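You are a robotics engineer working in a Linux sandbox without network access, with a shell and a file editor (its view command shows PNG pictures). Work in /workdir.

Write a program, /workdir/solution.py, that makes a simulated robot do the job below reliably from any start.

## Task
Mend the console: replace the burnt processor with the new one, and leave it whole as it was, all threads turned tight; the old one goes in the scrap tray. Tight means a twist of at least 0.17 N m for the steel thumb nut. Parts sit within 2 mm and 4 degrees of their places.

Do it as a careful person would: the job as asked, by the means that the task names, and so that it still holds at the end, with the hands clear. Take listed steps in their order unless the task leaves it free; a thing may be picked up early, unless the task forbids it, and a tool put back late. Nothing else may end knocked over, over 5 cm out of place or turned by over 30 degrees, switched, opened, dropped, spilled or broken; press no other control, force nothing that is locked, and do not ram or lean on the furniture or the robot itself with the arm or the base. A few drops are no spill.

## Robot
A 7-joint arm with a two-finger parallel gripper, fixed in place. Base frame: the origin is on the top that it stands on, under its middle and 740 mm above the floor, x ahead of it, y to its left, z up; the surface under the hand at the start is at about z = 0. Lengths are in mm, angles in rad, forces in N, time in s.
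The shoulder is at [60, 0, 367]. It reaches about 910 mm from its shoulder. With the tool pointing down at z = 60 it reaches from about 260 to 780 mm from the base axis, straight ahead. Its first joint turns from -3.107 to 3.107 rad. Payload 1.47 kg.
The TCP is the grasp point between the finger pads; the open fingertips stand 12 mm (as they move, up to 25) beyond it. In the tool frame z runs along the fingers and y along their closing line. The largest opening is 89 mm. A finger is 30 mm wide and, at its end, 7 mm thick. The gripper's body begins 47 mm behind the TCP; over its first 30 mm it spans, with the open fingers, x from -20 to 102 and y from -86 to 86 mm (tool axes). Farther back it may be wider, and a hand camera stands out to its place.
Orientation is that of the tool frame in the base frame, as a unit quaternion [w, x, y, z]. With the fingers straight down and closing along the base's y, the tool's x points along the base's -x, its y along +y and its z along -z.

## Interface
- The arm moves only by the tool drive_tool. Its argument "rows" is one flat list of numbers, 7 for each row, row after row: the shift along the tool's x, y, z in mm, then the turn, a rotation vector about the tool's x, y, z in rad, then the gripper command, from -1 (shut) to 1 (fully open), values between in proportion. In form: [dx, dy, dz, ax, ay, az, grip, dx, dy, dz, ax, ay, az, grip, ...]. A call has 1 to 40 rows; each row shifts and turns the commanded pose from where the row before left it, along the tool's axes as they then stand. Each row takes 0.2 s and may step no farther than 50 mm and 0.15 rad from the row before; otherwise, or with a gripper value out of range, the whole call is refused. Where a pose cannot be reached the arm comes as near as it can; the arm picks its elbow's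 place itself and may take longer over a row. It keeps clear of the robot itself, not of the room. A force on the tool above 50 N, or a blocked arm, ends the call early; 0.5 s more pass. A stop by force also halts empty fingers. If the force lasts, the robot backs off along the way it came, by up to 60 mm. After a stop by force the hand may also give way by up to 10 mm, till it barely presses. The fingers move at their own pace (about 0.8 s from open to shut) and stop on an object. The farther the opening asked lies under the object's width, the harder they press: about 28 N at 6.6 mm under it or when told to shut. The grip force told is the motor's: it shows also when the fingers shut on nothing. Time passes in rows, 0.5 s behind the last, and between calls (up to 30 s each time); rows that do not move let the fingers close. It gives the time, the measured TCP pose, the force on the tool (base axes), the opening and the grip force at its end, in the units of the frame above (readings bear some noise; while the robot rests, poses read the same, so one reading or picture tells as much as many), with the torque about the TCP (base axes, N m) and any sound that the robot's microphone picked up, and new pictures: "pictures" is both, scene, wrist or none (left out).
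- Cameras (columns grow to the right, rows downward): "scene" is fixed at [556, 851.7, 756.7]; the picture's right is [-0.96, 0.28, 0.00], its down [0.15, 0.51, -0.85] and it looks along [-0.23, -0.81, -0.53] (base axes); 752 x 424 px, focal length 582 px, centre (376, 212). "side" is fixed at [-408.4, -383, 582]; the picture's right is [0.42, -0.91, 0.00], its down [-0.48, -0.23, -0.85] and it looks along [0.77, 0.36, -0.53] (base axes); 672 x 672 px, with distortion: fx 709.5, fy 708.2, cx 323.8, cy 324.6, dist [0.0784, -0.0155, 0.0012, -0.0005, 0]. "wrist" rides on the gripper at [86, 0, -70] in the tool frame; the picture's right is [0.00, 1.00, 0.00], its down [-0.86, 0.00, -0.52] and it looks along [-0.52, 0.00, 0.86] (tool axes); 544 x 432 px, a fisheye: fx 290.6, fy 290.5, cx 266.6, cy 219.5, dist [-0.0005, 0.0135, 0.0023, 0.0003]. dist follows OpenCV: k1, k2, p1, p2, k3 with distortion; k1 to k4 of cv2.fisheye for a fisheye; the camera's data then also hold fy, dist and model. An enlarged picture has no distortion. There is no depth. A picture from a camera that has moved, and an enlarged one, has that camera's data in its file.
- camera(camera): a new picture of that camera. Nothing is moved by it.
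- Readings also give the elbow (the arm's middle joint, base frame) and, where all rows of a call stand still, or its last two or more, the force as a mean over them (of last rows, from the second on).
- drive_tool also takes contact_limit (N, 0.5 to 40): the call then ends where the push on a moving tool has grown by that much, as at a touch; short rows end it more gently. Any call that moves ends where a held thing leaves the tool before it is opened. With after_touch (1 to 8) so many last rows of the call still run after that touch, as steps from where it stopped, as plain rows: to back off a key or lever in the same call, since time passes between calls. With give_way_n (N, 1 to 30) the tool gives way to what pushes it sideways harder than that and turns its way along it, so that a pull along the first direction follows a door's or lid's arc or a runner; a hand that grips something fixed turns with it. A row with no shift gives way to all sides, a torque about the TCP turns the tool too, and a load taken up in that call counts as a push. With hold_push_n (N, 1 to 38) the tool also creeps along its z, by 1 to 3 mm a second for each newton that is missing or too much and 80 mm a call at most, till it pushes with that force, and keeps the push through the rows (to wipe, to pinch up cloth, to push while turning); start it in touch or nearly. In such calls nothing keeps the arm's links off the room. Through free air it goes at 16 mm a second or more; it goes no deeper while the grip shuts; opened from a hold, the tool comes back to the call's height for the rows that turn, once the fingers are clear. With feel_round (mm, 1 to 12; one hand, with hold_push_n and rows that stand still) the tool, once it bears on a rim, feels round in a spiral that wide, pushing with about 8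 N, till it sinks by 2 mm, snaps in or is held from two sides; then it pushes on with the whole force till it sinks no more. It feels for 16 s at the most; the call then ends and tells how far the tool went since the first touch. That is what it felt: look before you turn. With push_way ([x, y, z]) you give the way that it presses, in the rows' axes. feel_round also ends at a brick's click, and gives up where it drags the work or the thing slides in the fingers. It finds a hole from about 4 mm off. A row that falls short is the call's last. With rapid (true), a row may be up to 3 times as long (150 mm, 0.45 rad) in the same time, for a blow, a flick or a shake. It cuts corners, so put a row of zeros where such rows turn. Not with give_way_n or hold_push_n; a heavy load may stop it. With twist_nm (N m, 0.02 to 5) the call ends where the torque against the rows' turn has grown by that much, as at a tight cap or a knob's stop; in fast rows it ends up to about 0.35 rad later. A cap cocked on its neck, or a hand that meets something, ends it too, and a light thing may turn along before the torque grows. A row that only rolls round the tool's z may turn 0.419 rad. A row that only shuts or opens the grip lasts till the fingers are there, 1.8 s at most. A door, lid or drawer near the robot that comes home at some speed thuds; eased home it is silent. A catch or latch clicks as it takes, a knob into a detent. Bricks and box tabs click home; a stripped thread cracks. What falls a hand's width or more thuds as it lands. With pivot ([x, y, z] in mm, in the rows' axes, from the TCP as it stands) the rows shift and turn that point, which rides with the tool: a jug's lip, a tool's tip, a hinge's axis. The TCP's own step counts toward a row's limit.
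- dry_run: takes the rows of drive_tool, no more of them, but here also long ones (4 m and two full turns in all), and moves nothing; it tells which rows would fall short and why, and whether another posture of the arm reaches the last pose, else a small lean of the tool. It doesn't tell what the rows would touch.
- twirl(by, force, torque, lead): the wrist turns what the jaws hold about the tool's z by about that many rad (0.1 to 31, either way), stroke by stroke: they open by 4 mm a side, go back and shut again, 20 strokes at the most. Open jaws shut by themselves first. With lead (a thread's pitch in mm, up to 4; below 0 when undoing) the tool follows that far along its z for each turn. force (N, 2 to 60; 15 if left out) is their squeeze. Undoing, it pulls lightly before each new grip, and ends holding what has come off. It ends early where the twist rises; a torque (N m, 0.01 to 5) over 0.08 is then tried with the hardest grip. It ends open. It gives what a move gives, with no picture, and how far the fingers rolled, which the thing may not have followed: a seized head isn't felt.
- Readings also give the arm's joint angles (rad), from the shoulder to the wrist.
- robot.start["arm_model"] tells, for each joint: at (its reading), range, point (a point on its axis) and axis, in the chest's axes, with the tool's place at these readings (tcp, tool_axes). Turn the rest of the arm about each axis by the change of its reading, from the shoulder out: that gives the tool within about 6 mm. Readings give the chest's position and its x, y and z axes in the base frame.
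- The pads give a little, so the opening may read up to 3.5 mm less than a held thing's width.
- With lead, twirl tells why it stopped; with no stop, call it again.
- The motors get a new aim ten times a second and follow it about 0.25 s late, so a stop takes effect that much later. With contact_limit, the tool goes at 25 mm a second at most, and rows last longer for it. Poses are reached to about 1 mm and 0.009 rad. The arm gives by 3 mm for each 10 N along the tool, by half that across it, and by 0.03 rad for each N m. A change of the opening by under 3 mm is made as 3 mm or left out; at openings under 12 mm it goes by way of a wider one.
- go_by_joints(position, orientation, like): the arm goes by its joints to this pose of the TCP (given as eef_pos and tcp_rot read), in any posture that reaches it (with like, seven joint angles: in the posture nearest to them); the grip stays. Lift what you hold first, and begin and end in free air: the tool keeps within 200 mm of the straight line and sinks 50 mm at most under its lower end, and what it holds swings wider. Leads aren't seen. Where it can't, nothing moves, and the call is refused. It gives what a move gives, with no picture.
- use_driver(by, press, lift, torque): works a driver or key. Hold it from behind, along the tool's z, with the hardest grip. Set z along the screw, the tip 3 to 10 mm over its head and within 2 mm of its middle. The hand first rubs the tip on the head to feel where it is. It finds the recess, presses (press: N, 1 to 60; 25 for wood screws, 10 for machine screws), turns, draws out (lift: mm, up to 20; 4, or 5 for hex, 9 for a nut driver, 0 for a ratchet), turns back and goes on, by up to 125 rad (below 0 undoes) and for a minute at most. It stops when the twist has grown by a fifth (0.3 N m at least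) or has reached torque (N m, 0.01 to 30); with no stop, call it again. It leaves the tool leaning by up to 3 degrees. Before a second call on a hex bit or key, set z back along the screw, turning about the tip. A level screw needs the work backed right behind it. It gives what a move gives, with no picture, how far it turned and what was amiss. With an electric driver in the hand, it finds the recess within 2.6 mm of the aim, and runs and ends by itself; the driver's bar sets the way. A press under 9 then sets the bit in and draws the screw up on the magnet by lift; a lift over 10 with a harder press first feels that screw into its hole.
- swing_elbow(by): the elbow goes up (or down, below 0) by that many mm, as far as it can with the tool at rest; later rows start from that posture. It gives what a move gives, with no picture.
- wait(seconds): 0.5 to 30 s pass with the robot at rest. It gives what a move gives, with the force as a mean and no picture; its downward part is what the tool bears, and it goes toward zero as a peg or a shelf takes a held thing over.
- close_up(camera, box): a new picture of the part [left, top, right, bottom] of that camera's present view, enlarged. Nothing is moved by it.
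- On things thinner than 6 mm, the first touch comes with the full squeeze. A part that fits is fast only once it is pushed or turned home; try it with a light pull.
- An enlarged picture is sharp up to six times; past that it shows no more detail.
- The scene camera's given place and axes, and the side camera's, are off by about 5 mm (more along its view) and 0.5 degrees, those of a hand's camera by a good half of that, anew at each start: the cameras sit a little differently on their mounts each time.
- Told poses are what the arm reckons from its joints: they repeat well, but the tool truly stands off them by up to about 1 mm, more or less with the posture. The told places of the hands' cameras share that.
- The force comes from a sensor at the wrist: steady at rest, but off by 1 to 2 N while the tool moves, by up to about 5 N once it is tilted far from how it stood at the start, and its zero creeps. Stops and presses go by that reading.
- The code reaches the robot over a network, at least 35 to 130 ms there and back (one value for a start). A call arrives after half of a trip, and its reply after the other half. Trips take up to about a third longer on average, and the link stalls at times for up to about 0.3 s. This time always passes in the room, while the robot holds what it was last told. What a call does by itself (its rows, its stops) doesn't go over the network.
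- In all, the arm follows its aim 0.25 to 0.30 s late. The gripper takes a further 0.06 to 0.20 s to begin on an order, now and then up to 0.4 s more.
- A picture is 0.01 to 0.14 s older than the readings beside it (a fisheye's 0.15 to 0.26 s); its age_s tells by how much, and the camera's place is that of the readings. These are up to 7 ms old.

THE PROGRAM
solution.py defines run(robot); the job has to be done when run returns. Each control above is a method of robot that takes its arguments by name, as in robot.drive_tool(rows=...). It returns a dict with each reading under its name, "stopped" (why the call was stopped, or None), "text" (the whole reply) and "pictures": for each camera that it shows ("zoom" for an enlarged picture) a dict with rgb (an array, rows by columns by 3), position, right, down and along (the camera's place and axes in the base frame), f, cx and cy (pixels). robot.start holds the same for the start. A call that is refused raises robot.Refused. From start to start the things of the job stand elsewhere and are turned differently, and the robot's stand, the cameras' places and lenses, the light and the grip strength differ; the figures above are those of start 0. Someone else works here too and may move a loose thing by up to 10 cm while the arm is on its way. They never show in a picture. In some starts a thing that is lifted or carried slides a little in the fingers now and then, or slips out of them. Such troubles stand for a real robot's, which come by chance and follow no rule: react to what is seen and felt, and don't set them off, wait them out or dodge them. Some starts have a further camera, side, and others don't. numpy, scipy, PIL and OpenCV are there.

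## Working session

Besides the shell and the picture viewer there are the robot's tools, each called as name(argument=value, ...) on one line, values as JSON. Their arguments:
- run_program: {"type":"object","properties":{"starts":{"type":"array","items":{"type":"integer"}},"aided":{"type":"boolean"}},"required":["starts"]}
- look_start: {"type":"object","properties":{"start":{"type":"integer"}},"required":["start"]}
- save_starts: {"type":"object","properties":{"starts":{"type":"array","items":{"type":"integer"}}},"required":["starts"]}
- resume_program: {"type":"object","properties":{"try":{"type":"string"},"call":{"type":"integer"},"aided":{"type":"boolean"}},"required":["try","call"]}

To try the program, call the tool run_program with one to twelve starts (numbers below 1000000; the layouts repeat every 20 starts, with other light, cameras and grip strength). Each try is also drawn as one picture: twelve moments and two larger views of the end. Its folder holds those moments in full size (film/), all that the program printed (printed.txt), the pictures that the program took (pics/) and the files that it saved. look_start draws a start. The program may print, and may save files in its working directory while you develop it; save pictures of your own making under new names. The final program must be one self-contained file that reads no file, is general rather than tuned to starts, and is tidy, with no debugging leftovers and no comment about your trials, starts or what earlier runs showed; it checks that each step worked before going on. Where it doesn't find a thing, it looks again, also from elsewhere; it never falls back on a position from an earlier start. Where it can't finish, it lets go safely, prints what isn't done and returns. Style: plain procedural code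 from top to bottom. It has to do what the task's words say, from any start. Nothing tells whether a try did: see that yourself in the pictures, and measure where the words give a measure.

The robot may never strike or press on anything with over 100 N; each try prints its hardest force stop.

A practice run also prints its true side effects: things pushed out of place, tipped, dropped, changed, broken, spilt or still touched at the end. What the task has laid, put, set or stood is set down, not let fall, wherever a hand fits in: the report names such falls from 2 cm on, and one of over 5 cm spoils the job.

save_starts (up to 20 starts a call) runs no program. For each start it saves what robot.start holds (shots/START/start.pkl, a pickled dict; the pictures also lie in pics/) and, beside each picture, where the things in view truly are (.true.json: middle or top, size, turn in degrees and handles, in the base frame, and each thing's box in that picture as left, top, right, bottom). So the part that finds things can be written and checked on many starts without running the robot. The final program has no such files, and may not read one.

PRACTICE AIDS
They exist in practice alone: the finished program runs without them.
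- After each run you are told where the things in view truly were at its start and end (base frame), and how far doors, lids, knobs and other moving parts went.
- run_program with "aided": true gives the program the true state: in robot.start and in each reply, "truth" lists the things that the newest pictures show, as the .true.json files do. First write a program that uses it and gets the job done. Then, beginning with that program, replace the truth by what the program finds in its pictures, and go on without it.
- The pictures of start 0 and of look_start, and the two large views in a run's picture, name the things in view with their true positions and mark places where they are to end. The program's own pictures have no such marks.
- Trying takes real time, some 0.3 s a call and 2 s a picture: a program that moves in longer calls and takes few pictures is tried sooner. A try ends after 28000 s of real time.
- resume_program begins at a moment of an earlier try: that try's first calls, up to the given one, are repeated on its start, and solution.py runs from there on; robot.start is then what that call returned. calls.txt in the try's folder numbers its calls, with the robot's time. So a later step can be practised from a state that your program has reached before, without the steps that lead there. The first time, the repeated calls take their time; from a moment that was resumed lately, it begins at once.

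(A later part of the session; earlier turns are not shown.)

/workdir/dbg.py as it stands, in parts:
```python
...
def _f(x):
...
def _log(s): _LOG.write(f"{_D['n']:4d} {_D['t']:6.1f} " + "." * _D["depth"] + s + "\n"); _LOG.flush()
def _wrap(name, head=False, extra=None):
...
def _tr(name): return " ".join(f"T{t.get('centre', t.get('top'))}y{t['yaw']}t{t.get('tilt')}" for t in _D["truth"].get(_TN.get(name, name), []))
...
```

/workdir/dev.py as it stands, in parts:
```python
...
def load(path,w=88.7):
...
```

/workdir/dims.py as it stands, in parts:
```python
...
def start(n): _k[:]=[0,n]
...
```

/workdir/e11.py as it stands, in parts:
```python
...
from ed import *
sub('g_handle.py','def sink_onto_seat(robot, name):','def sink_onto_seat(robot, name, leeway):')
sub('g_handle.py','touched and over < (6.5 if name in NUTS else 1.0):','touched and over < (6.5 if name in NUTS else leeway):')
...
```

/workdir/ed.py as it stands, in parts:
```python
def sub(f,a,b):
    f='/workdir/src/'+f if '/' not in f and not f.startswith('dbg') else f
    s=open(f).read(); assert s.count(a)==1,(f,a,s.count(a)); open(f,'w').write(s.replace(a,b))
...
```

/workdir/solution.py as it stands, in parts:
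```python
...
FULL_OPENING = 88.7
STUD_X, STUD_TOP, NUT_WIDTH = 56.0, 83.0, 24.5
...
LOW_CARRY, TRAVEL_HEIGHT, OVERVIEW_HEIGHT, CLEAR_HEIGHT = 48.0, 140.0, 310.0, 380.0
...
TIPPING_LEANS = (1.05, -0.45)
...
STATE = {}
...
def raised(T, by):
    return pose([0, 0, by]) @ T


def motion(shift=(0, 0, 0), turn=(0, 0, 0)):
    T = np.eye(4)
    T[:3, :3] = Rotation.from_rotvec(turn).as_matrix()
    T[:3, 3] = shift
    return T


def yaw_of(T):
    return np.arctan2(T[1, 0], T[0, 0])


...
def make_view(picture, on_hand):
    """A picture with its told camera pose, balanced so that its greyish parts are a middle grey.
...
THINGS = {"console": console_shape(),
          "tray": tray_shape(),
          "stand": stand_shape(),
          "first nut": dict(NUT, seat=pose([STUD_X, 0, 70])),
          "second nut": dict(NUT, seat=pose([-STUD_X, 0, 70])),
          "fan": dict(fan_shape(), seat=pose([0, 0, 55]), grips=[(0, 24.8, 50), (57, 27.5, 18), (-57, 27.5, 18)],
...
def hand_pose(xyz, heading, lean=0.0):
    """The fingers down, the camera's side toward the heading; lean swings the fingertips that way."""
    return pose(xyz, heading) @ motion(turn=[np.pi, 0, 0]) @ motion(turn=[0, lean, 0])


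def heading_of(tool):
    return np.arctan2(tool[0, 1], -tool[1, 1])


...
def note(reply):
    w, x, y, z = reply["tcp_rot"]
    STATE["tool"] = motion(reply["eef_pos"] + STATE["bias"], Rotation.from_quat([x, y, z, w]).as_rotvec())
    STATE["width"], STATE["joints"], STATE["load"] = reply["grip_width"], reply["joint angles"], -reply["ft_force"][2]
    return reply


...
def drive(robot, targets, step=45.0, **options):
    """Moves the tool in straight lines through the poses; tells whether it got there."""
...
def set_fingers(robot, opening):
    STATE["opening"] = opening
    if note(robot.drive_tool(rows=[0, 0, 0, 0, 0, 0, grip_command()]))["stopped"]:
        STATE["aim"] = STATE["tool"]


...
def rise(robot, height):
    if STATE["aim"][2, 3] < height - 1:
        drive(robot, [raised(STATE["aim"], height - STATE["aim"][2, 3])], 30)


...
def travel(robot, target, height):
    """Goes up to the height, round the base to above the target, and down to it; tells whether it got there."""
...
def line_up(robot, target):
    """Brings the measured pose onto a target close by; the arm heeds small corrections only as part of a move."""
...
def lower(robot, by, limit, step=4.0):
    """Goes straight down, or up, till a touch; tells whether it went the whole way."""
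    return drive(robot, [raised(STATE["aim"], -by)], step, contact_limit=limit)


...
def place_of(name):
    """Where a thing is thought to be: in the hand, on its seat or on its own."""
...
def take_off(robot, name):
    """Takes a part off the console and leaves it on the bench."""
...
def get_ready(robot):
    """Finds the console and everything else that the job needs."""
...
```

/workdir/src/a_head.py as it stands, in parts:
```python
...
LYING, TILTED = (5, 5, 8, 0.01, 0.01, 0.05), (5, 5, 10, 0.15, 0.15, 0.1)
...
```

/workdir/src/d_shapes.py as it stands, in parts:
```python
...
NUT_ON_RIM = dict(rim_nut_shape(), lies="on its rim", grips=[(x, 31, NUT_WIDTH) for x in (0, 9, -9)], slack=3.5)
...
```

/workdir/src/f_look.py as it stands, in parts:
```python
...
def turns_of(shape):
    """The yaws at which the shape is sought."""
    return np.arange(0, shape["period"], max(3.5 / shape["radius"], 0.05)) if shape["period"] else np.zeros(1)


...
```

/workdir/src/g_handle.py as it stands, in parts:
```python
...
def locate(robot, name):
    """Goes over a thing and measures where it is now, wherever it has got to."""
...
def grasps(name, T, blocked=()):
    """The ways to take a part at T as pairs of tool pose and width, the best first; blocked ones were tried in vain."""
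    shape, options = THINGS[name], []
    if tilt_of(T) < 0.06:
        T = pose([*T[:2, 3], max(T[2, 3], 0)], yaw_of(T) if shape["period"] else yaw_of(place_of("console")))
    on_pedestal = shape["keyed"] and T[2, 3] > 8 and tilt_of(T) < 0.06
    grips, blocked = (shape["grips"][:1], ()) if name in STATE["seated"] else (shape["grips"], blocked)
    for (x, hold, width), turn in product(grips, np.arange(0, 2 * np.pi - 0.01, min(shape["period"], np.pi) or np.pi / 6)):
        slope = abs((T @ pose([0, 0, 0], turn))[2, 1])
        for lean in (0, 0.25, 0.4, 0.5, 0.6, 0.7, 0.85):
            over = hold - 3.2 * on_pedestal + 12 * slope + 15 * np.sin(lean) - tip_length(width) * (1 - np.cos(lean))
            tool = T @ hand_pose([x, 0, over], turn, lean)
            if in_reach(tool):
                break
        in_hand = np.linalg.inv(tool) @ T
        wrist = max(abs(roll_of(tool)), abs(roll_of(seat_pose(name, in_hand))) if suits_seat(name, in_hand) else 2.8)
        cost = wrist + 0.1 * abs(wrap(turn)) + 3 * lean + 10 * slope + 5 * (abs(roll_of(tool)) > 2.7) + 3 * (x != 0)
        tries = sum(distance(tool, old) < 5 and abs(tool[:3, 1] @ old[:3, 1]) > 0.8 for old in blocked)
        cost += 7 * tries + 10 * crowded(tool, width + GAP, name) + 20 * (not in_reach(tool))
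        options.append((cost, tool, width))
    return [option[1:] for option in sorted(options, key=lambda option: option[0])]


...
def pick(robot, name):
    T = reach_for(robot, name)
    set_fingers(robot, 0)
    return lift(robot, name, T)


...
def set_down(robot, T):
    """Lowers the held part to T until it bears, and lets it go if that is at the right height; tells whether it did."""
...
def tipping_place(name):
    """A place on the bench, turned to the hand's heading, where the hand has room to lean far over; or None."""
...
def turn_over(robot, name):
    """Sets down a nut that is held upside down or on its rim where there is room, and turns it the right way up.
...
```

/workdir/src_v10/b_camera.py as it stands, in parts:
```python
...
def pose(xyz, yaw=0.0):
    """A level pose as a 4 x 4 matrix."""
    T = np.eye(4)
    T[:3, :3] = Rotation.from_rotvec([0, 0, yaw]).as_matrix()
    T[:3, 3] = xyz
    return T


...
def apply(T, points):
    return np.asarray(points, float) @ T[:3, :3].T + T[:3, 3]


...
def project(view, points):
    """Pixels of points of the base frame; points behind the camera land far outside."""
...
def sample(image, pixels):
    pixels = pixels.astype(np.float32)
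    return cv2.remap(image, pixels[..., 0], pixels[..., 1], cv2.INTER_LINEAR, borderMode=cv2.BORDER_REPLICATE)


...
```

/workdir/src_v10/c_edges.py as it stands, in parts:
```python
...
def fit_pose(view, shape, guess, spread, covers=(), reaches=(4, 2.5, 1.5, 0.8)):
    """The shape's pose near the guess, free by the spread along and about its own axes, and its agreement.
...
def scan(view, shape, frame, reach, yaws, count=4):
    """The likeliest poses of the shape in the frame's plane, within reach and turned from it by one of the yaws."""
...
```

```bash
cd /workdir && cat src/h_job.py; cat t_fp.py t_rim.py x_tip.py x_slip.py dev.py
```

```text
# ---------------------------------------------------------------- the steps of the job

def stroke(robot, angle, step, torque):
    """Grips the nut between the open fingers, turns it up to a torque and lets go; gives why it stopped, if it did.

    The stroke keeps to the middle of the wrist's range, where the hand stays over the stud.
    """
    roll(robot, -angle / 2 - STATE["joints"][6])
    set_fingers(robot, 0)
    gripped = abs(STATE["width"] - NUT_WIDTH) < 4
    stopped = roll(robot, angle, step, twist_nm=torque) if gripped else "no nut in the fingers"
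    set_fingers(robot, NUT_WIDTH + 9)
    return stopped


def turn_nut(robot, by):
    """Turns the nut between the open fingers by so many mm up its thread; gives why it stopped short, if it did."""
    count = int(abs(by) / PITCH * 2 * np.pi / STROKE) + 1
    for _ in range(count):
        stopped = stroke(robot, -by / count / PITCH * 2 * np.pi, 0.41, BEARING_TORQUE if by < 0 else UNDOING_TORQUE)
        if stopped:
            return stopped
        drive(robot, [raised(STATE["aim"], by / count)])
    return ""


def twist_tight(robot):
    """Turns the nut between the open fingers on until its twist is high enough; tells whether it got so far.

    If the fingers keep slipping, the last strokes settle for less, though still for more than the job asks.
    """
    for torque in [TIGHTENING_TORQUE] * 6 + list(np.linspace(TIGHTENING_TORQUE, LEAST_TORQUE, 4)[1:]):
        stopped = stroke(robot, STROKE, 0.071, float(torque))
        if stopped:
            return "torque" in stopped
    return False


def unscrew(robot, name):
    """Turns a nut up to the end of its thread, or a turn on if it seems to be there; tells whether it ran freely."""
    over = offset_from_seat(name, reach_for(robot, name, 2))[1]
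    return name not in STATE["seated"] or not turn_nut(robot, THREAD if over < 1.5 else max(THREAD - over, 0) + PITCH)


def on_bench(T):
    return abs(T[2, 3]) < 3 and tilt_of(T) < 0.1


def take_off(robot, name):
    """Takes a part off the console and leaves it on the bench."""
    for _ in range(6):
        if name in NUTS and name in STATE["seated"] and not unscrew(robot, name):
            continue
        if pick(robot, name):
            park(robot, name)
        if name not in STATE["seated"] and on_bench(locate(robot, name)):
            return
    raise Stuck(f"the {name} could not be taken off")


def in_tray(T):
    off = np.linalg.inv(levelled(place_of("tray"))) @ T
    return np.abs(off[:2, 3]).max() < 24 and T[2, 3] < 9


def scrap(robot, name):
    """Brings a part into the scrap tray, unless it lies there."""
    for _ in range(6):
        locate(robot, "tray")
        if name not in STATE["seated"] and in_tray(locate(robot, name)):
            return
        if pick(robot, name):
            put_in_tray(robot, name)
    raise Stuck(f"the {name} did not get into the tray")


def sits_right(robot, name):
    """Looks whether a part is on its seat; a nut may still be high on its thread."""
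    STATE["seated"].add(name)
    T = locate(robot, name)
    aside, over, turn = offset_from_seat(name, T)
    if aside < 1.8 and over < (8 if name in NUTS else 1.5 if THINGS[name]["keyed"] else 1.8) and turn < 0.06:
        STATE["seated"].add(name)
        return True
    STATE["seated"].discard(name)
    STATE["places"][name] = T
    return False


def put_on(robot, name):
    """Brings a part from where it lies onto its seat."""
    for _ in range(8):
        if pick(robot, name):
            if name in NUTS and THINGS[name]["lies"] != "upright":
                turn_over(robot, name)
            elif suits_seat(name, STATE["in_hand"]):
                put_on_seat(robot, name)
            else:
                park(robot, name)
        if offset_from_seat(name, place_of(name))[0] < 5 and sits_right(robot, name):
            return
    raise Stuck(f"the {name} could not be fitted")


def reach_for_nut(robot, name):
    """Brings the open fingers round a nut on its stud; gives its height over the seat."""
    for _ in range(3):
        over = offset_from_seat(name, reach_for(robot, name, 2))[1]
        if name in STATE["seated"]:
            return over
        put_on(robot, name)
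    raise Stuck(f"the {name} did not stay on its stud")


def is_down(robot, name):
    """Looks whether a nut is down on the fan."""
    aside, over, _ = offset_from_seat(name, locate(robot, name))
    return aside < 2 and over < 2


def back_off(robot, name):
    """Undoes a nut by one turn. A nut that bears alone tips the fan, and this lets it lie level again."""
    for _ in range(3):
        reach_for_nut(robot, name)
        if not turn_nut(robot, PITCH):
            return
    raise Stuck(f"the {name} could not be backed off")


def run_down(robot, name):
    """Turns a nut down until it bears on the fan. One that binds higher up is backed off and tried again."""
    for _ in range(6):
        if "torque" in turn_nut(robot, -reach_for_nut(robot, name) - 2):
            if is_down(robot, name):
                return
            back_off(robot, name)
    raise Stuck(f"the {name} did not run down its thread")


def tighten(robot, name):
    """Turns a nut that is down on the fan on until it is tight."""
    for _ in range(4):
        reach_for_nut(robot, name)
        if twist_tight(robot) and is_down(robot, name):
            return
        run_down(robot, name)
    raise Stuck(f"the {name} did not get tight")


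def get_ready(robot):
    """Finds the console and everything else that the job needs."""
    STATE["places"]["console"] = find_console(robot)
    STATE["seated"] = {"fan", "heat sink", "burnt processor", *NUTS}
    STATE["places"].update({name: place_of(name) for name in STATE["seated"]})
    calibrate(robot)
    survey(robot)


def withdraw(robot):
    """Sets down what is still held and takes the hand clear."""
    try:
        if holding():
            rise(robot, carry_height())
            park(robot, STATE["held"])
    except (Stuck, robot.Refused):
        lower(robot, STATE["tool"][2, 3] - 20, 3)
        let_go(robot)
    rise(robot, 250)


def run(robot):
    STATE["bias"] = np.zeros(3)
    note(robot.start)
    lens = make_view(robot.start["pictures"]["wrist"], True)
    STATE.update(aim=STATE["tool"], opening=FULL_OPENING, lens=lens, mount=np.linalg.inv(STATE["tool"]) @ lens["told"],
                 mount_error=np.eye(4), places={"stand": np.eye(4)}, seated=set(), held=None)
    steps = [(take_off, "first nut"), (take_off, "second nut"), (take_off, "fan"), (take_off, "heat sink"),
             (scrap, "burnt processor"), (put_on, "new processor"), (put_on, "heat sink"), (put_on, "fan"),
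             (put_on, "first nut"), (run_down, "first nut"), (back_off, "first nut"), (put_on, "second nut"),
             (run_down, "second nut"), (tighten, "second nut"), (tighten, "first nut"), (tighten, "second nut"),
             (scrap, "burnt processor")]
    try:
        get_ready(robot)
        while steps:
            step, name = steps[0]
            step(robot, name)
            steps.pop(0)
        print("The console is mended, and the burnt processor is in the scrap tray.")
    except Exception as trouble:
        left = ", ".join(f"{step.__name__.replace('_', ' ')} the {name}" for step, name in steps)
        print(f"Stopped: {trouble}. Not done: {left}.")
    withdraw(robot)
exec(open('/workdir/dev.py').read())
# false scores of the rim shape in enlarged pictures that hold no nut on its rim
import random; random.seed(1)
R=NUT_ON_RIM; out=[]
fs=[f for r in ('041_start229','041_start233','041_start232','041_start224','040_start41','035_start155') for f in glob.glob(f'/workdir/runs/{r}/pics/*zoom.png')]
random.shuffle(fs); t0=time.time()
for f in fs:
    if time.time()-t0>400: break
    load(f.rsplit('/',1)[0]+'/000_wrist.png'); v=load(f,38); C=camera_pose(v)
    if C[2,2]>-0.4: continue
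    c=C[:3,3]-C[:3,2]*(C[2,3]-15)/C[2,2]
    if '224' in f.split('/')[-3] and np.linalg.norm(c[:2]-[561,223])<70: continue
    for lev in (3,18):
        F=[fit_pose(v,R,T,LYING) for T in scan(v,R,pose([*c[:2],lev]),25,turns_of(R),2)]
        F=[(q,T) for T,q in F if coloured_right(v,R,T)]
        if F: q,T=max(F,key=lambda x:x[0]); out.append((q,f,T))
out.sort(key=lambda x:-x[0]); print(len(out),[round(float(o[0]),2) for o in out[:30]])
ims=[]
for q,f,T in out[:10]:
    v=load(f,38); im=draw(v,[(R,T)],k=1); ims.append(cv2.resize(im,(260,260)))
show(ims,5)
exec(open('/workdir/dev.py').read())
R=rim_nut_shape(); d='/workdir/runs/041_start224/pics/'
load(d+'563_wrist.png'); ims=[]
for f in sorted(glob.glob(d+'*.png')):
    n=int(f.split('/')[-1].split('_')[0])
    if n<561 or 602<n<773: continue
    v=load(f,38); p=project(v,np.array([[561,223,12.]]))
    wide='wrist' in f
    if not inside(v,p)[0]: continue
    G=scan(v,R,pose([541,233,0]),330 if wide else 40,turns_of(R),4)
    F=[fit_pose(v,R,T,LYING) for T in G]
    k=int(np.argmin([np.linalg.norm(T[:2,3]-[561,223]) for T in G])) if G else None
    U=max([fit_pose(v,s,T,LYING)[1] for s in (UPRIGHT_NUT,UPTURNED_NUT) for T in scan(v,UPRIGHT_NUT,pose([561,223,0]),12,[0],2)] or [0])
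    print(f.split('/')[-1],'rank',k,[(np.round(T[:3,3]).astype(int).tolist(),int(np.degrees(yaw_of(T))),round(q,2)) for T,q in F],'flat',round(U,2))
    if not wide and F:
        T=max(F,key=lambda x:x[1])[0]; c=np.clip(p[0],110,np.array(v['rgb'].shape[1::-1])-110); ims.append(draw(v,[(R,T)],crop=[c[0]-110,c[1]-110,c[0]+110,c[1]+110]))
show(ims[:8],4)

_tn = tip_nut
def tip_nut(robot, middle):
    _log(f"> tip {_f(middle)}")
    _tn(robot, middle)
    robot.wait(seconds=1.0); robot.camera(camera="wrist")
    _log(f"TIPPED j{np.round(STATE['joints'],1).tolist()} {_tr('first nut')}")
_sf = set_fingers
def set_fingers(robot, opening):
    _sf(robot, opening)
    if abs(lean_of(STATE["tool"])) > 0.3: _log(f"  fingers {opening} w{STATE['width']} {_f(STATE['tool'])} F{_D['F']} j{np.round(STATE['joints'],1).tolist()}"); robot.camera(camera="scene"); _log("      " + _tr("first nut"))
_wrap("turn_over", True); _wrap("tipping_place")
def _run(robot):
    STATE["bias"] = np.zeros(3)
    note(robot.start)
    lens = make_view(robot.start["pictures"]["wrist"], True)
    STATE.update(aim=STATE["tool"], opening=FULL_OPENING, lens=lens, mount=np.linalg.inv(STATE["tool"]) @ lens["told"],
                 mount_error=np.eye(4), places={"stand": np.eye(4)}, seated=set(), held=None)
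    name = "first nut"
    get_ready(robot); take_off(robot, name)
    for k in range(6):
        bench = STATE["bench"].copy()
        if pick(robot, name):
            if THINGS[name]["upturned"]:
                _log("REAL"); turn_over(robot, name)
            else:
                _log("SETUP"); T = tipping_place(name)
                set_down(robot, T @ pose([0, 0, 0], yaw_of(place_of(name)) - heading_of(STATE["tool"])))
                lying = locate(robot, name)
                _D["setup"] = 1; tip_nut(robot, pose([*lying[:2, 3], 0], yaw_of(T))); _D["setup"] = 0
        if k % 2 == 0: STATE["bench"] = bench
_lf, _gr, _RB = lift, get_ready, _Robot
_S = dict(at=None)
def get_ready(robot):
    _S["rng"] = np.random.default_rng(int(robot.start["pictures"]["wrist"]["rgb"].sum()) % 100000)
    _gr(robot)
def lift(robot, name, T):
    _S["at"] = _D["t"] + 1.1 + _S["rng"].uniform(1, 9.5) if _S["rng"].random() < 0.4 else None
    return _lf(robot, name, T)
def run_down(robot, name): pass
def back_off(robot, name): pass
def tighten(robot, name): pass
class _Robot(_RB):
    def drive_tool(s, **k):
        call = _RB.__getattr__(s, "drive_tool")
        if _S["at"] is None or STATE["held"] is None: return call(**k)
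        rows = np.reshape(k["rows"], (-1, 7)).copy()
        if rows[0, 6] > -0.99: return call(**k)
        dur = np.maximum(0.2, np.linalg.norm(rows[:, :3], axis=1) / 25) if "contact_limit" in k else np.full(len(rows), 0.2)
        late = np.flatnonzero(_D["t"] + np.cumsum(dur) > _S["at"])
        if len(late) == 0 or not np.abs(rows[:, :6]).any(): return call(**k)
        _S["at"] = None
        rows = rows[:late[0] + 3]; rows[late[0]:, 6] = 2 * (STATE["width"] + 5) / FULL_OPENING - 1
        k["rows"] = rows.ravel().tolist(); call(**k)
        s.wait(seconds=0.6)
        r = call(rows=[0, 0, 0, 0, 0, 0, -1]); r["stopped"] = "the held thing left the tool"
        s.camera(camera="wrist"); s.camera(camera="scene")
        _log(f"DROP {STATE['held']} at {r['eef_pos']} local {np.round(apply(np.linalg.inv(place_of('console')), r['eef_pos'])[:2])} w{r['grip_width']} {_tr(STATE['held'])}")
        return r
import glob,json,time,pickle,sys
for _f in sorted(glob.glob('/workdir/src/[a-h]_*.py')): exec(compile(open(_f).read(),_f,'exec'))
STATE['mount_error']=np.eye(4)
def load(path,w=88.7):
    p=json.load(open(path[:-4]+'.json'))
    for k in('position','right','down','along'): p[k]=np.array(p[k],float)
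    p['rgb']=cv2.imread(path)[:,:,::-1].copy()
    hand=p.get('model')=='fisheye' or (p['rgb'].shape[1]==544)
    v=make_view(p,hand); v['path']=path
    v['hand']=[]
    if hand:
        v['tool']=v['told']@np.linalg.inv(MOUNT); v['hand']=[(hand_boxes(w),v['tool'])]
    return v
_s=np.sin(np.radians(31.2)); _c=np.cos(np.radians(31.2))
MOUNT=np.array([[0,-_c,-_s,86.2],[1,0,0,0],[0,-_s,_c,-69.8],[0,0,0,1.]])
def truth(s):
    th={}
    for f in sorted(glob.glob(f'/workdir/shots/{s%20}/pics/*.true.json')):
        for t in json.load(open(f))['things']:
            if 'centre' in t or 'top' in t: th.setdefault(t['name'],t)
    return th
def true_console(s):
    f=truth(s)['cooling fan']; return pose([*f['centre'][:2],0],np.radians(f['yaw']+180))
def u8(x): return np.clip(x,0,255).astype(np.uint8)
def show(ims,cols=3,out='/tmp/m.png'):
    h=max(i.shape[0] for i in ims); w=max(i.shape[1] for i in ims); rows=(len(ims)+cols-1)//cols
    W=np.zeros((h*rows,w*min(cols,len(ims)),3),np.uint8)
    for k,i in enumerate(ims):
        i=u8(i)
        if i.ndim==2: i=np.dstack([i]*3)
        W[(k//cols)*h:(k//cols)*h+i.shape[0],(k%cols)*w:(k%cols)*w+i.shape[1]]=i
    cv2.imwrite(out,W[:,:,::-1])
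def gridview(v,T,half,step,z,tick=10):
    im=top_view(v,T,half,step,z)[0][::-1].copy()
    for x in range(-int(half[0]//tick)*tick,int(half[0])+1,tick):
        for y in range(-int(half[1]//tick)*tick,int(half[1]//tick)*tick+1,tick):
            c=(int(round((x+half[0])/step)),im.shape[0]-1-int(round((y+half[1])/step)))
            cv2.drawMarker(im,c,(255,0,0) if x and y else (255,255,0),cv2.MARKER_CROSS,5)
    return im
def pic(run,n,w=88.7): return load(glob.glob(f'/workdir/runs/{run}*/pics/{n:03d}_[zw]*.png')[0],w)

def draw(v,items,k=1.5,reach=0.8,crop=None):
    im=cv2.resize(u8(v['rgb']),None,fx=k,fy=k,interpolation=cv2.INTER_CUBIC)
    for it in items:
        sh,T=it[:2]; cov=it[2] if len(it)>2 else ()
        m=match_edges(v,sh,T,reach,cov); at=project(v,apply(T,sh['edges'][m['index'],:3]))
        g=np.full(len(at),9.); g[m['found']]=np.abs(edge_gaps(m,sh,T))
        for p,e,s in zip(at,g,m['per_mm']):
            cv2.circle(im,tuple(int(x) for x in ((p+.5)*k-.5)*16),16,(0,255,255) if e<max(.9,.5*s) else (255,0,255),-1,cv2.LINE_AA,4)
    return im if crop is None else im[int(crop[1]*k):int(crop[3]*k),int(crop[0]*k):int(crop[2]*k)]
def handmask(v,k=1):
    h,w=v['rgb'].shape[:2]; u,vv=np.meshgrid(np.arange(0,w,2),np.arange(0,h,2))
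    T=camera_pose(v); P=apply(T,np.stack([(u-v['cx'])/v['f'],(vv-v['cy'])/v['f'],np.ones(u.shape)],-1).reshape(-1,3)*400)
    m=cv2.resize(behind(v,P,v['hand']).reshape(u.shape).astype(np.uint8),(w,h)); im=cv2.convertScaleAbs(v['rgb'],alpha=1.6,beta=20)
    im[cv2.morphologyEx(m,cv2.MORPH_GRADIENT,np.ones((2,2)))>0]=(255,0,0); return im
import re
def picfiles(run):
    d=glob.glob(f'/workdir/runs/{run}')[0]
    calls=[int(l.split()[0]) for l in open(d+'/calls.txt') if l.split()[-1] in('close_up','camera')]
    files=[f for f in sorted(glob.glob(d+'/pics/*.png'),key=lambda f:int(f.split('/')[-1].split('_')[0])) if '/000_' not in f]
    return dict(zip(calls,files))
def picc(run,call,w=88.7):
    m=picfiles(run); return load(m[max(c for c in m if c<=call)],w)
def use_cal(run):
    l=[l for l in open(f'/workdir/runs/{run}/log.txt') if '< calibrate' in l][0]
    a,b=[np.array(x.split(),float) for x in re.findall(r'\[([^\]]*)\]',l)[:2]]
    STATE['mount_error']=motion(a,b/1000); return P(l)
def P(l):
    x,y,z,yw=map(float,re.search(r'P\(([-\d.]+),([-\d.]+),([-\d.]+) y([-\d.]+)',l).groups()); return pose([x,y,z],np.radians(yw))
STATE['cast']=np.ones(3)
_picc=picc
def picc(run,call,w=88.7):
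    m=picfiles(run); wide=[f for c,f in m.items() if c<=call and 'wrist' in f]
    load(wide[-1] if wide else f'/workdir/runs/{run}/pics/000_wrist.png'); return _picc(run,call,w)
```

```bash
cd /workdir && cat dbg.py && timeout 500 python3 t_rim.py
```

```text
# ======== development logging (not part of the final program)
import time as _time, traceback as _tb
_LOG = open("log.txt", "w"); _D = dict(depth=0, t=0.0, n=0, truth={})
def _f(x):
    if isinstance(x, np.ndarray) and x.shape == (4, 4):
        if x[2, 2] < -0.3: return f"H({x[0,3]:.1f},{x[1,3]:.1f},{x[2,3]:.1f} h{np.degrees(heading_of(x)):.1f} l{np.degrees(lean_of(x)):.1f})"
        return f"P({x[0,3]:.1f},{x[1,3]:.1f},{x[2,3]:.1f} y{np.degrees(yaw_of(x)):.1f} t{np.degrees(tilt_of(x)):.1f})"
    if isinstance(x, np.ndarray): return str(np.round(x, 1).tolist()) if x.size < 8 else "arr"
    if isinstance(x, (float, np.floating)): return f"{x:.2f}"
    if isinstance(x, dict): return ""
    if isinstance(x, (list, tuple)): return "[" + " ".join(_f(y) for y in x[:6]) + "]" if len(x) < 7 else f"[{len(x)}]"
    if isinstance(x, (str, int, bool, np.bool_)) or x is None: return str(x)[:40]
    return ""
def _log(s): _LOG.write(f"{_D['n']:4d} {_D['t']:6.1f} " + "." * _D["depth"] + s + "\n"); _LOG.flush()
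def _wrap(name, head=False, extra=None):
    fn = globals()[name]
    def w(*a, **k):
        sig = " ".join(s for s in map(_f, a[:3]) if s)
        if head: _log(f"> {name} {sig}")
        _D["depth"] += 1
        try: r = fn(*a, **k)
        finally: _D["depth"] -= 1
        _log(f"< {name} {sig} = {_f(r)} {extra(r, *a) if extra else ''}")
        return r
    w.__name__ = name
    globals()[name] = w
_TN = {"fan": "cooling fan", "first nut": "steel thumb nut", "second nut": "steel thumb nut", "console": "open console", "tray": "scrap tray"}
def _tr(name): return " ".join(f"T{t.get('centre', t.get('top'))}y{t['yaw']}t{t.get('tilt')}" for t in _D["truth"].get(_TN.get(name, name), []))
for _n in ("find_console", "survey", "take_off", "scrap", "put_on", "tighten", "run_down", "back_off", "pick", "unscrew", "turn_nut", "park", "put_in_tray", "put_on_seat", "search", "withdraw"): _wrap(_n, True)
_wrap("calibrate", True, lambda r, *a: f"{np.round(STATE['mount_error'][:3,3],2)} {np.round(Rotation.from_matrix(STATE['mount_error'][:3,:3]).as_rotvec()*1000,1)} {_f(place_of('console'))} {_tr('fan')} bias {np.round(STATE['bias'],2)}")
for _n in ("locate", "sight_on_seat"): _wrap(_n, False, lambda r, robot, name: f"q{_D.get('q')} " + _tr(name))
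_wrap("sight", False, lambda r, robot, name, *a: f"q{_D.get('q')}")
for _n in ("spot_in", "free_place", "sits_right", "lift", "set_down", "low_way", "twist_tight"): _wrap(_n)
_wrap("reach_for", False, lambda r, *a: f"{_f(STATE['tool'])} j3 {STATE['joints'][2]:.1f}")
_wrap("find_fallen", False, lambda r, v, name, *a: f"q{_D.get('q')} " + _tr(name))
_wrap("measure_held", False, lambda r, *a: f"{np.round(STATE['in_hand'][:3,3],2)} {np.round(Rotation.from_matrix(STATE['in_hand'][:3,:3]@np.diag([1,-1,-1])).as_rotvec()*1000)} w{STATE['width']} q{_D.get('q')}")
_wrap("line_up", False, lambda r, robot, T: f"err {np.round(STATE['tool'][:3,3]-T[:3,3],2)} {np.round(Rotation.from_matrix(STATE['tool'][:3,:3]@T[:3,:3].T).as_rotvec()*1000)}")
_wrap("lower", False, lambda r, *a: f"{_f(STATE['tool'])} F{_D['F']} " + (_f(offset_from_seat(STATE['held'], place_of(STATE['held']))) if STATE['held'] else ""))
_sv = survey
def survey(robot):
    import pickle
    _sv(robot); pickle.dump({k: v for k, v in STATE.items() if k != "lens"}, open("state.pkl", "wb"))
_ag, _lw = agreement, look_at
def agreement(*a):
    q = _ag(*a); _D["q"] = (_D.get("q") or []) + [round(float(q), 2)]
    if len(_D["q"]) > 4: _D["q"] = _D["q"][:1] + [max(_D["q"][1:-2])] + _D["q"][-2:]
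    return q
def look_at(*a, **k): _D["q"] = []; return _lw(*a, **k)
class _Robot:
    def __init__(s, r): s.r = r; s.start = r.start; s.Refused = r.Refused
    def __getattr__(s, name):
        def call(**k):
            _D["n"] += 1
            try: r = getattr(s.r, name)(**k)
            except s.Refused as e: _log(f"REFUSED {name} {e}"); raise
            _D["t"] = r.get("time", _D["t"]); _D["F"] = r.get("ft_force", _D.get("F"))
            if r.get("truth"):
                for t in r["truth"]: _D["truth"][t["name"]] = [u for u in r["truth"] if u["name"] == t["name"]]
            skip = ("time", "eef_pos", "tcp_rot", "ft_", "mean force", "grip_w", "grasp_f", "joint", "elbow", "chest", "stops so far", "taken", "picture")
            ex = [l.replace("the force on the tool changed by as much as was asked; the commanded pose now lies on the row's line as far as the tool got", "touch")[:230] for l in r["text"].split("\n") if l and not l.startswith(skip)]
            if name in ("twirl", "go_by_joints", "swing_elbow", "dry_run") or (name == "drive_tool" and (ex or "hold_push_n" in k)):
                _log(f"! {name} {({a: b for a, b in k.items() if a in ('by', 'feel_round', 'hold_push_n', 'contact_limit')})} {r.get('eef_pos')} w{r.get('grip_width')} F{r.get('ft_force')} j{np.round(r.get('joint angles', [0]*7), 1)[[2,6]]} " + " | ".join(ex))
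            return r
        return call
_run = run
def run(robot):
    try: _run(_Robot(robot))
    except Exception: _log(_tb.format_exc()); print(_tb.format_exc()[-600:])
    import pickle; pickle.dump({k: v for k, v in STATE.items() if k != "lens"}, open("end.pkl", "wb"))
    if "bench" in STATE: cv2.imwrite("bench.png", STATE["bench"].astype(np.uint8)[::-1] * 255)
    print("t", _D["t"], "calls", _D["n"])
563_wrist.png rank 2 [([607, 71, -2], -94, np.float64(0.55)), ([618, 74, -1], -94, np.float64(0.45)), ([565, 226, -2], -44, np.float64(0.6)), ([615, 64, 1], 93, np.float64(0.59))] flat 0.29
582_wrist.png rank 0 [([564, 227, 3], -47, np.float64(0.55)), ([611, 104, -2], -93, np.float64(0.45)), ([552, 45, 0], -140, np.float64(0.52)), ([726, 149, 0], -47, np.float64(0.41))] flat 0.3
598_zoom.png rank 0 [([563, 225, 4], -48, np.float64(0.71)), ([565, 227, 2], -46, np.float64(0.61)), ([568, 230, 1], 139, np.float64(0.51)), ([559, 220, -4], -48, np.float64(0.49))] flat 0.31
775_wrist.png rank 0 [([565, 227, 0], -46, np.float64(0.68)), ([630, 99, -1], -94, np.float64(0.48)), ([631, 91, -1], 94, np.float64(0.4)), ([613, 149, 0], -47, np.float64(0.39))] flat 0.4
781_zoom.png rank 0 [([562, 225, 4], -49, np.float64(0.82)), ([565, 228, 4], -45, np.float64(0.69)), ([558, 221, -2], -61, np.float64(0.57)), ([554, 220, 3], -63, np.float64(0.51))] flat 0.32
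787_zoom.png rank 0 [([562, 225, 4], -49, np.float64(0.84)), ([565, 228, 4], -45, np.float64(0.63)), ([559, 221, -2], -61, np.float64(0.56)), ([568, 230, 0], 140, np.float64(0.41))] flat 0.34
791_wrist.png rank 1 [([620, 108, -1], 93, np.float64(0.5)), ([565, 225, -8], 126, np.float64(0.54)), ([627, 132, 0], 0, np.float64(0.4)), ([682, 105, 0], -47, np.float64(0.44))] flat 0.33
801_zoom.png rank 2 [([556, 214, 0], 46, np.float64(0.31)), ([561, 211, 0], -140, np.float64(0.31)), ([558, 221, 0], -47, np.float64(0.58)), ([554, 219, 0], 30, np.float64(0.26))] flat 0.34
804_wrist.png rank 0 [([564, 229, -1], -46, np.float64(0.61)), ([486, 93, 0], 47, np.float64(0.46)), ([760, -90, 2], 47, np.float64(0.35)), ([715, 37, -1], -126, np.float64(0.51))] flat 0.35
812_zoom.png rank 3 [([562, 226, -1], -49, np.float64(0.68)), ([565, 230, 0], -32, np.float64(0.62)), ([577, 216, -2], -31, np.float64(0.39)), ([559, 224, 0], -61, np.float64(0.56))] flat 0.23
815_wrist.png rank 1 [([646, 80, 0], -30, np.float64(0.48)), ([559, 221, 1], -47, np.float64(0.35)), ([718, 145, 1], -47, np.float64(0.41)), ([566, 227, -1], 125, np.float64(0.35))] flat 0.35
820_wrist.png rank 3 [([822, 22, 1], 31, np.float64(0.42)), ([813, 46, 0], 31, np.float64(0.51)), ([777, 0, 0], -62, np.float64(0.35)), ([622, 145, 3], 0, np.float64(0.38))] flat 0.41
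835_wrist.png rank 0 [([561, 223, -1], -62, np.float64(0.47)), ([618, 86, -1], -93, np.float64(0.75)), ([566, 29, -2], -140, np.float64(0.48)), ([618, 77, 1], 94, np.float64(0.49))] flat 0.32
860_wrist.png rank 1 [([846, -33, 2], -156, np.float64(0.37)), ([559, 221, 1], 126, np.float64(0.32)), ([782, -93, 0], -157, np.float64(0.34)), ([849, -57, -1], -47, np.float64(0.39))] flat 0.31
871_wrist.png rank 0 [([559, 223, 1], 139, np.float64(0.39)), ([758, -5, 1], -62, np.float64(0.34)), ([611, 217, 1], 140, np.float64(0.36)), ([581, 125, 1], -172, np.float64(0.35))] flat 0.39
```

View /tmp/m.png

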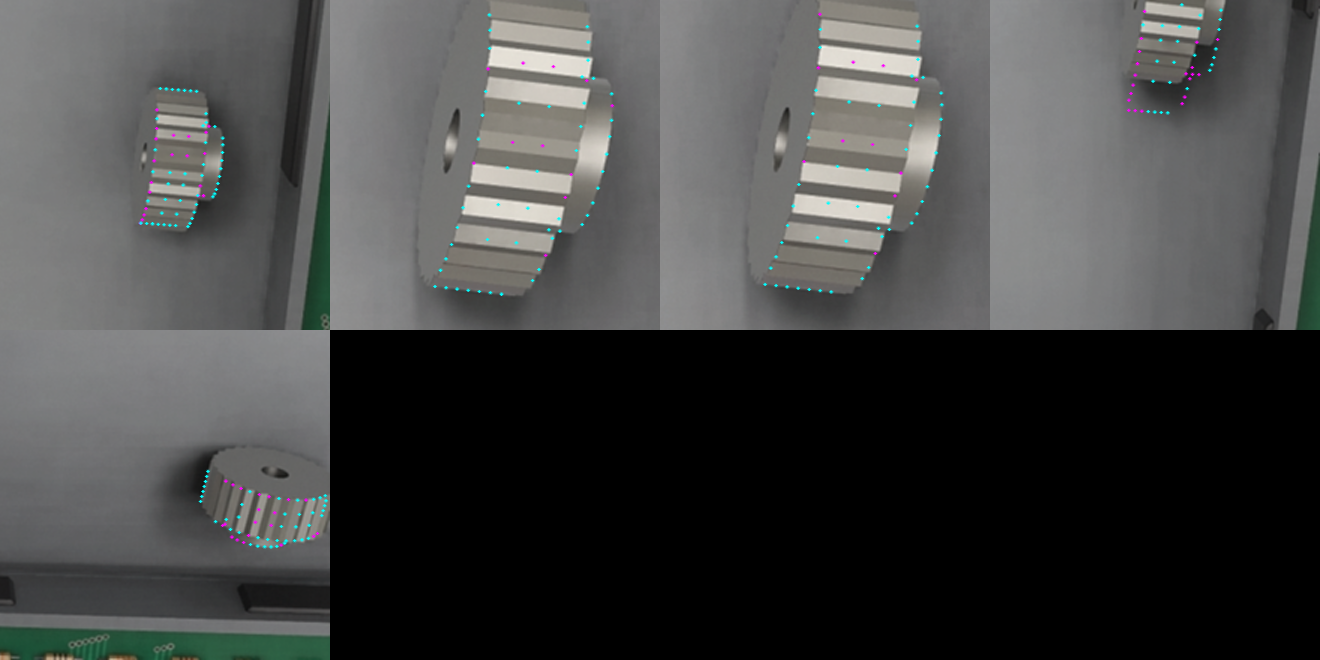

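```bash
cd /workdir && cat > t_kn.py <<'EOF'
exec(open('/workdir/dev.py').read())
R=NUT_ON_RIM; d='/workdir/runs/041_start224/pics/'
load(d+'563_wrist.png')
for n in (598,781,787,812):
    v=load(d+f'{n}_zoom.png',38)
    T=max([fit_pose(v,R,T,LYING) for T in scan(v,R,pose([561,223,0]),20,turns_of(R),4)],key=lambda x:x[1])[0]
    a=np.linspace(-0.8,0.8,64)
    P=np.stack([np.stack([np.full(64,x),12.2*np.sin(a),12.2+12.2*np.cos(a)],-1) for x in (-2.5,0,2.5)])
    g=np.log(sample(v['rgb'],project(v,apply(T,P))).mean(2)+10).mean(0)
    g=g-cv2.GaussianBlur(g[None],(0,0),6)[0]
    amp={k:abs(np.mean(g*np.exp(1j*k*a)))*2 for k in range(12,50,2)}
    print(n,np.round(T[:3,3],1),'std',round(float(g.std()),3),{k:round(float(x),2) for k,x in amp.items()})
EOF
python3 t_kn.py
```

```text
598 [562.5 225.    3.7] std 0.166 {12: 0.0, 14: 0.02, 16: 0.03, 18: 0.04, 20: 0.02, 22: 0.05, 24: 0.14, 26: 0.16, 28: 0.07, 30: 0.09, 32: 0.11, 34: 0.07, 36: 0.04, 38: 0.04, 40: 0.03, 42: 0.02, 44: 0.02, 46: 0.02, 48: 0.02}
781 [561.6 225.1   4. ] std 0.239 {12: 0.03, 14: 0.01, 16: 0.03, 18: 0.03, 20: 0.04, 22: 0.05, 24: 0.2, 26: 0.23, 28: 0.08, 30: 0.15, 32: 0.18, 34: 0.07, 36: 0.03, 38: 0.01, 40: 0.02, 42: 0.0, 44: 0.02, 46: 0.01, 48: 0.02}
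787 [561.7 225.1   3.7] std 0.241 {12: 0.03, 14: 0.01, 16: 0.03, 18: 0.03, 20: 0.05, 22: 0.05, 24: 0.2, 26: 0.23, 28: 0.08, 30: 0.15, 32: 0.17, 34: 0.07, 36: 0.03, 38: 0.01, 40: 0.02, 42: 0.01, 44: 0.02, 46: 0.01, 48: 0.02}
812 [562.2 226.3  -0.9] std 0.156 {12: 0.01, 14: 0.01, 16: 0.02, 18: 0.05, 20: 0.01, 22: 0.1, 24: 0.15, 26: 0.11, 28: 0.1, 30: 0.13, 32: 0.09, 34: 0.03, 36: 0.02, 38: 0.02, 40: 0.01, 42: 0.01, 44: 0.02, 46: 0.02, 48: 0.04}
```

```bash
cd /workdir && python3 - <<'EOF'
import sys; sys.path.insert(0,'/workdir')
from ed import *
sub('g_handle.py','''    for (x, hold, width), turn in product(grips, np.arange(0, 2 * np.pi - 0.01, min(shape["period"], np.pi) or np.pi / 6)):
''','''    turns = np.arange(0, 2 * np.pi - 0.01, min(shape["period"], np.pi) or np.pi / 6)
    for (x, hold, width), turn in product(grips, turns):
''')
EOF
cat > x_rim.py <<'EOF'

def _stand(robot, place):
    def hand(lean, height):
        return place @ hand_pose([0, 0, height], 0, lean) @ motion([13, 0, -21.5])
    taking, leaving = TIPPING_LEANS
    travel(robot, hand(taking, 120), TRAVEL_HEIGHT)
    drive(robot, [hand(taking, 35)], 5, contact_limit=5)
    line_up(robot, hand(taking, 35))
    drive(robot, [hand(taking, 7.3)], 4, contact_limit=6)
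    lower(robot, 3, 3, 1)
    set_fingers(robot, 0)
    drive(robot, [raised(STATE["aim"], 20), hand(leaving, 32)], 10)
    lower(robot, 26, 3, 2)
    set_fingers(robot, NUT_WIDTH + 4)
    robot.wait(seconds=2)
    set_fingers(robot, NUT_WIDTH + 12)
    rise(robot, TRAVEL_HEIGHT)
_wrap("turn_over", True); _wrap("tipping_place"); _wrap("tip_nut", True)
_su = side_up
def side_up(view, name, guess, reach):
    s = _su(view, name, guess, reach); _log(f"   side {s['lies']}"); return s
def _run(robot):
    STATE["bias"] = np.zeros(3)
    note(robot.start)
    lens = make_view(robot.start["pictures"]["wrist"], True)
    STATE.update(aim=STATE["tool"], opening=FULL_OPENING, lens=lens, mount=np.linalg.inv(STATE["tool"]) @ lens["told"],
                 mount_error=np.eye(4), places={"stand": np.eye(4)}, seated=set(), held=None)
    name = "first nut"
    rng = np.random.default_rng(int(robot.start["pictures"]["wrist"]["rgb"].sum()) % 100000)
    get_ready(robot); take_off(robot, name)
    bench = STATE["bench"].copy()
    for k in range(3):
        STATE["bench"] = bench.copy()
        if not pick(robot, name): continue
        T = tipping_place(name)
        set_down(robot, T @ pose([0, 0, 0], yaw_of(place_of(name)) - heading_of(STATE["tool"])))
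        lying = locate(robot, name)
        _stand(robot, pose([*lying[:2, 3], 0], yaw_of(T)))
        robot.wait(seconds=2); robot.camera(camera="wrist"); robot.camera(camera="scene")
        _log(f"SETUP {_tr(name)}")
        STATE["places"][name] = pose([*(lying[:2, 3] + rng.uniform(-45, 45, 2)), 0])
        for j in range(4):
            T = locate(robot, name)
            _log(f"STATE {THINGS[name]['lies']} {_f(T)} {_tr(name)}")
            if THINGS[name]["lies"] == "upright": break
            if pick(robot, name): turn_over(robot, name)
    rise(robot, 250)
EOF
python3 build.py debug x_rim.py; python3 -c "import ast;ast.parse(open('solution.py').read())"
```

```text
1678 lines
```

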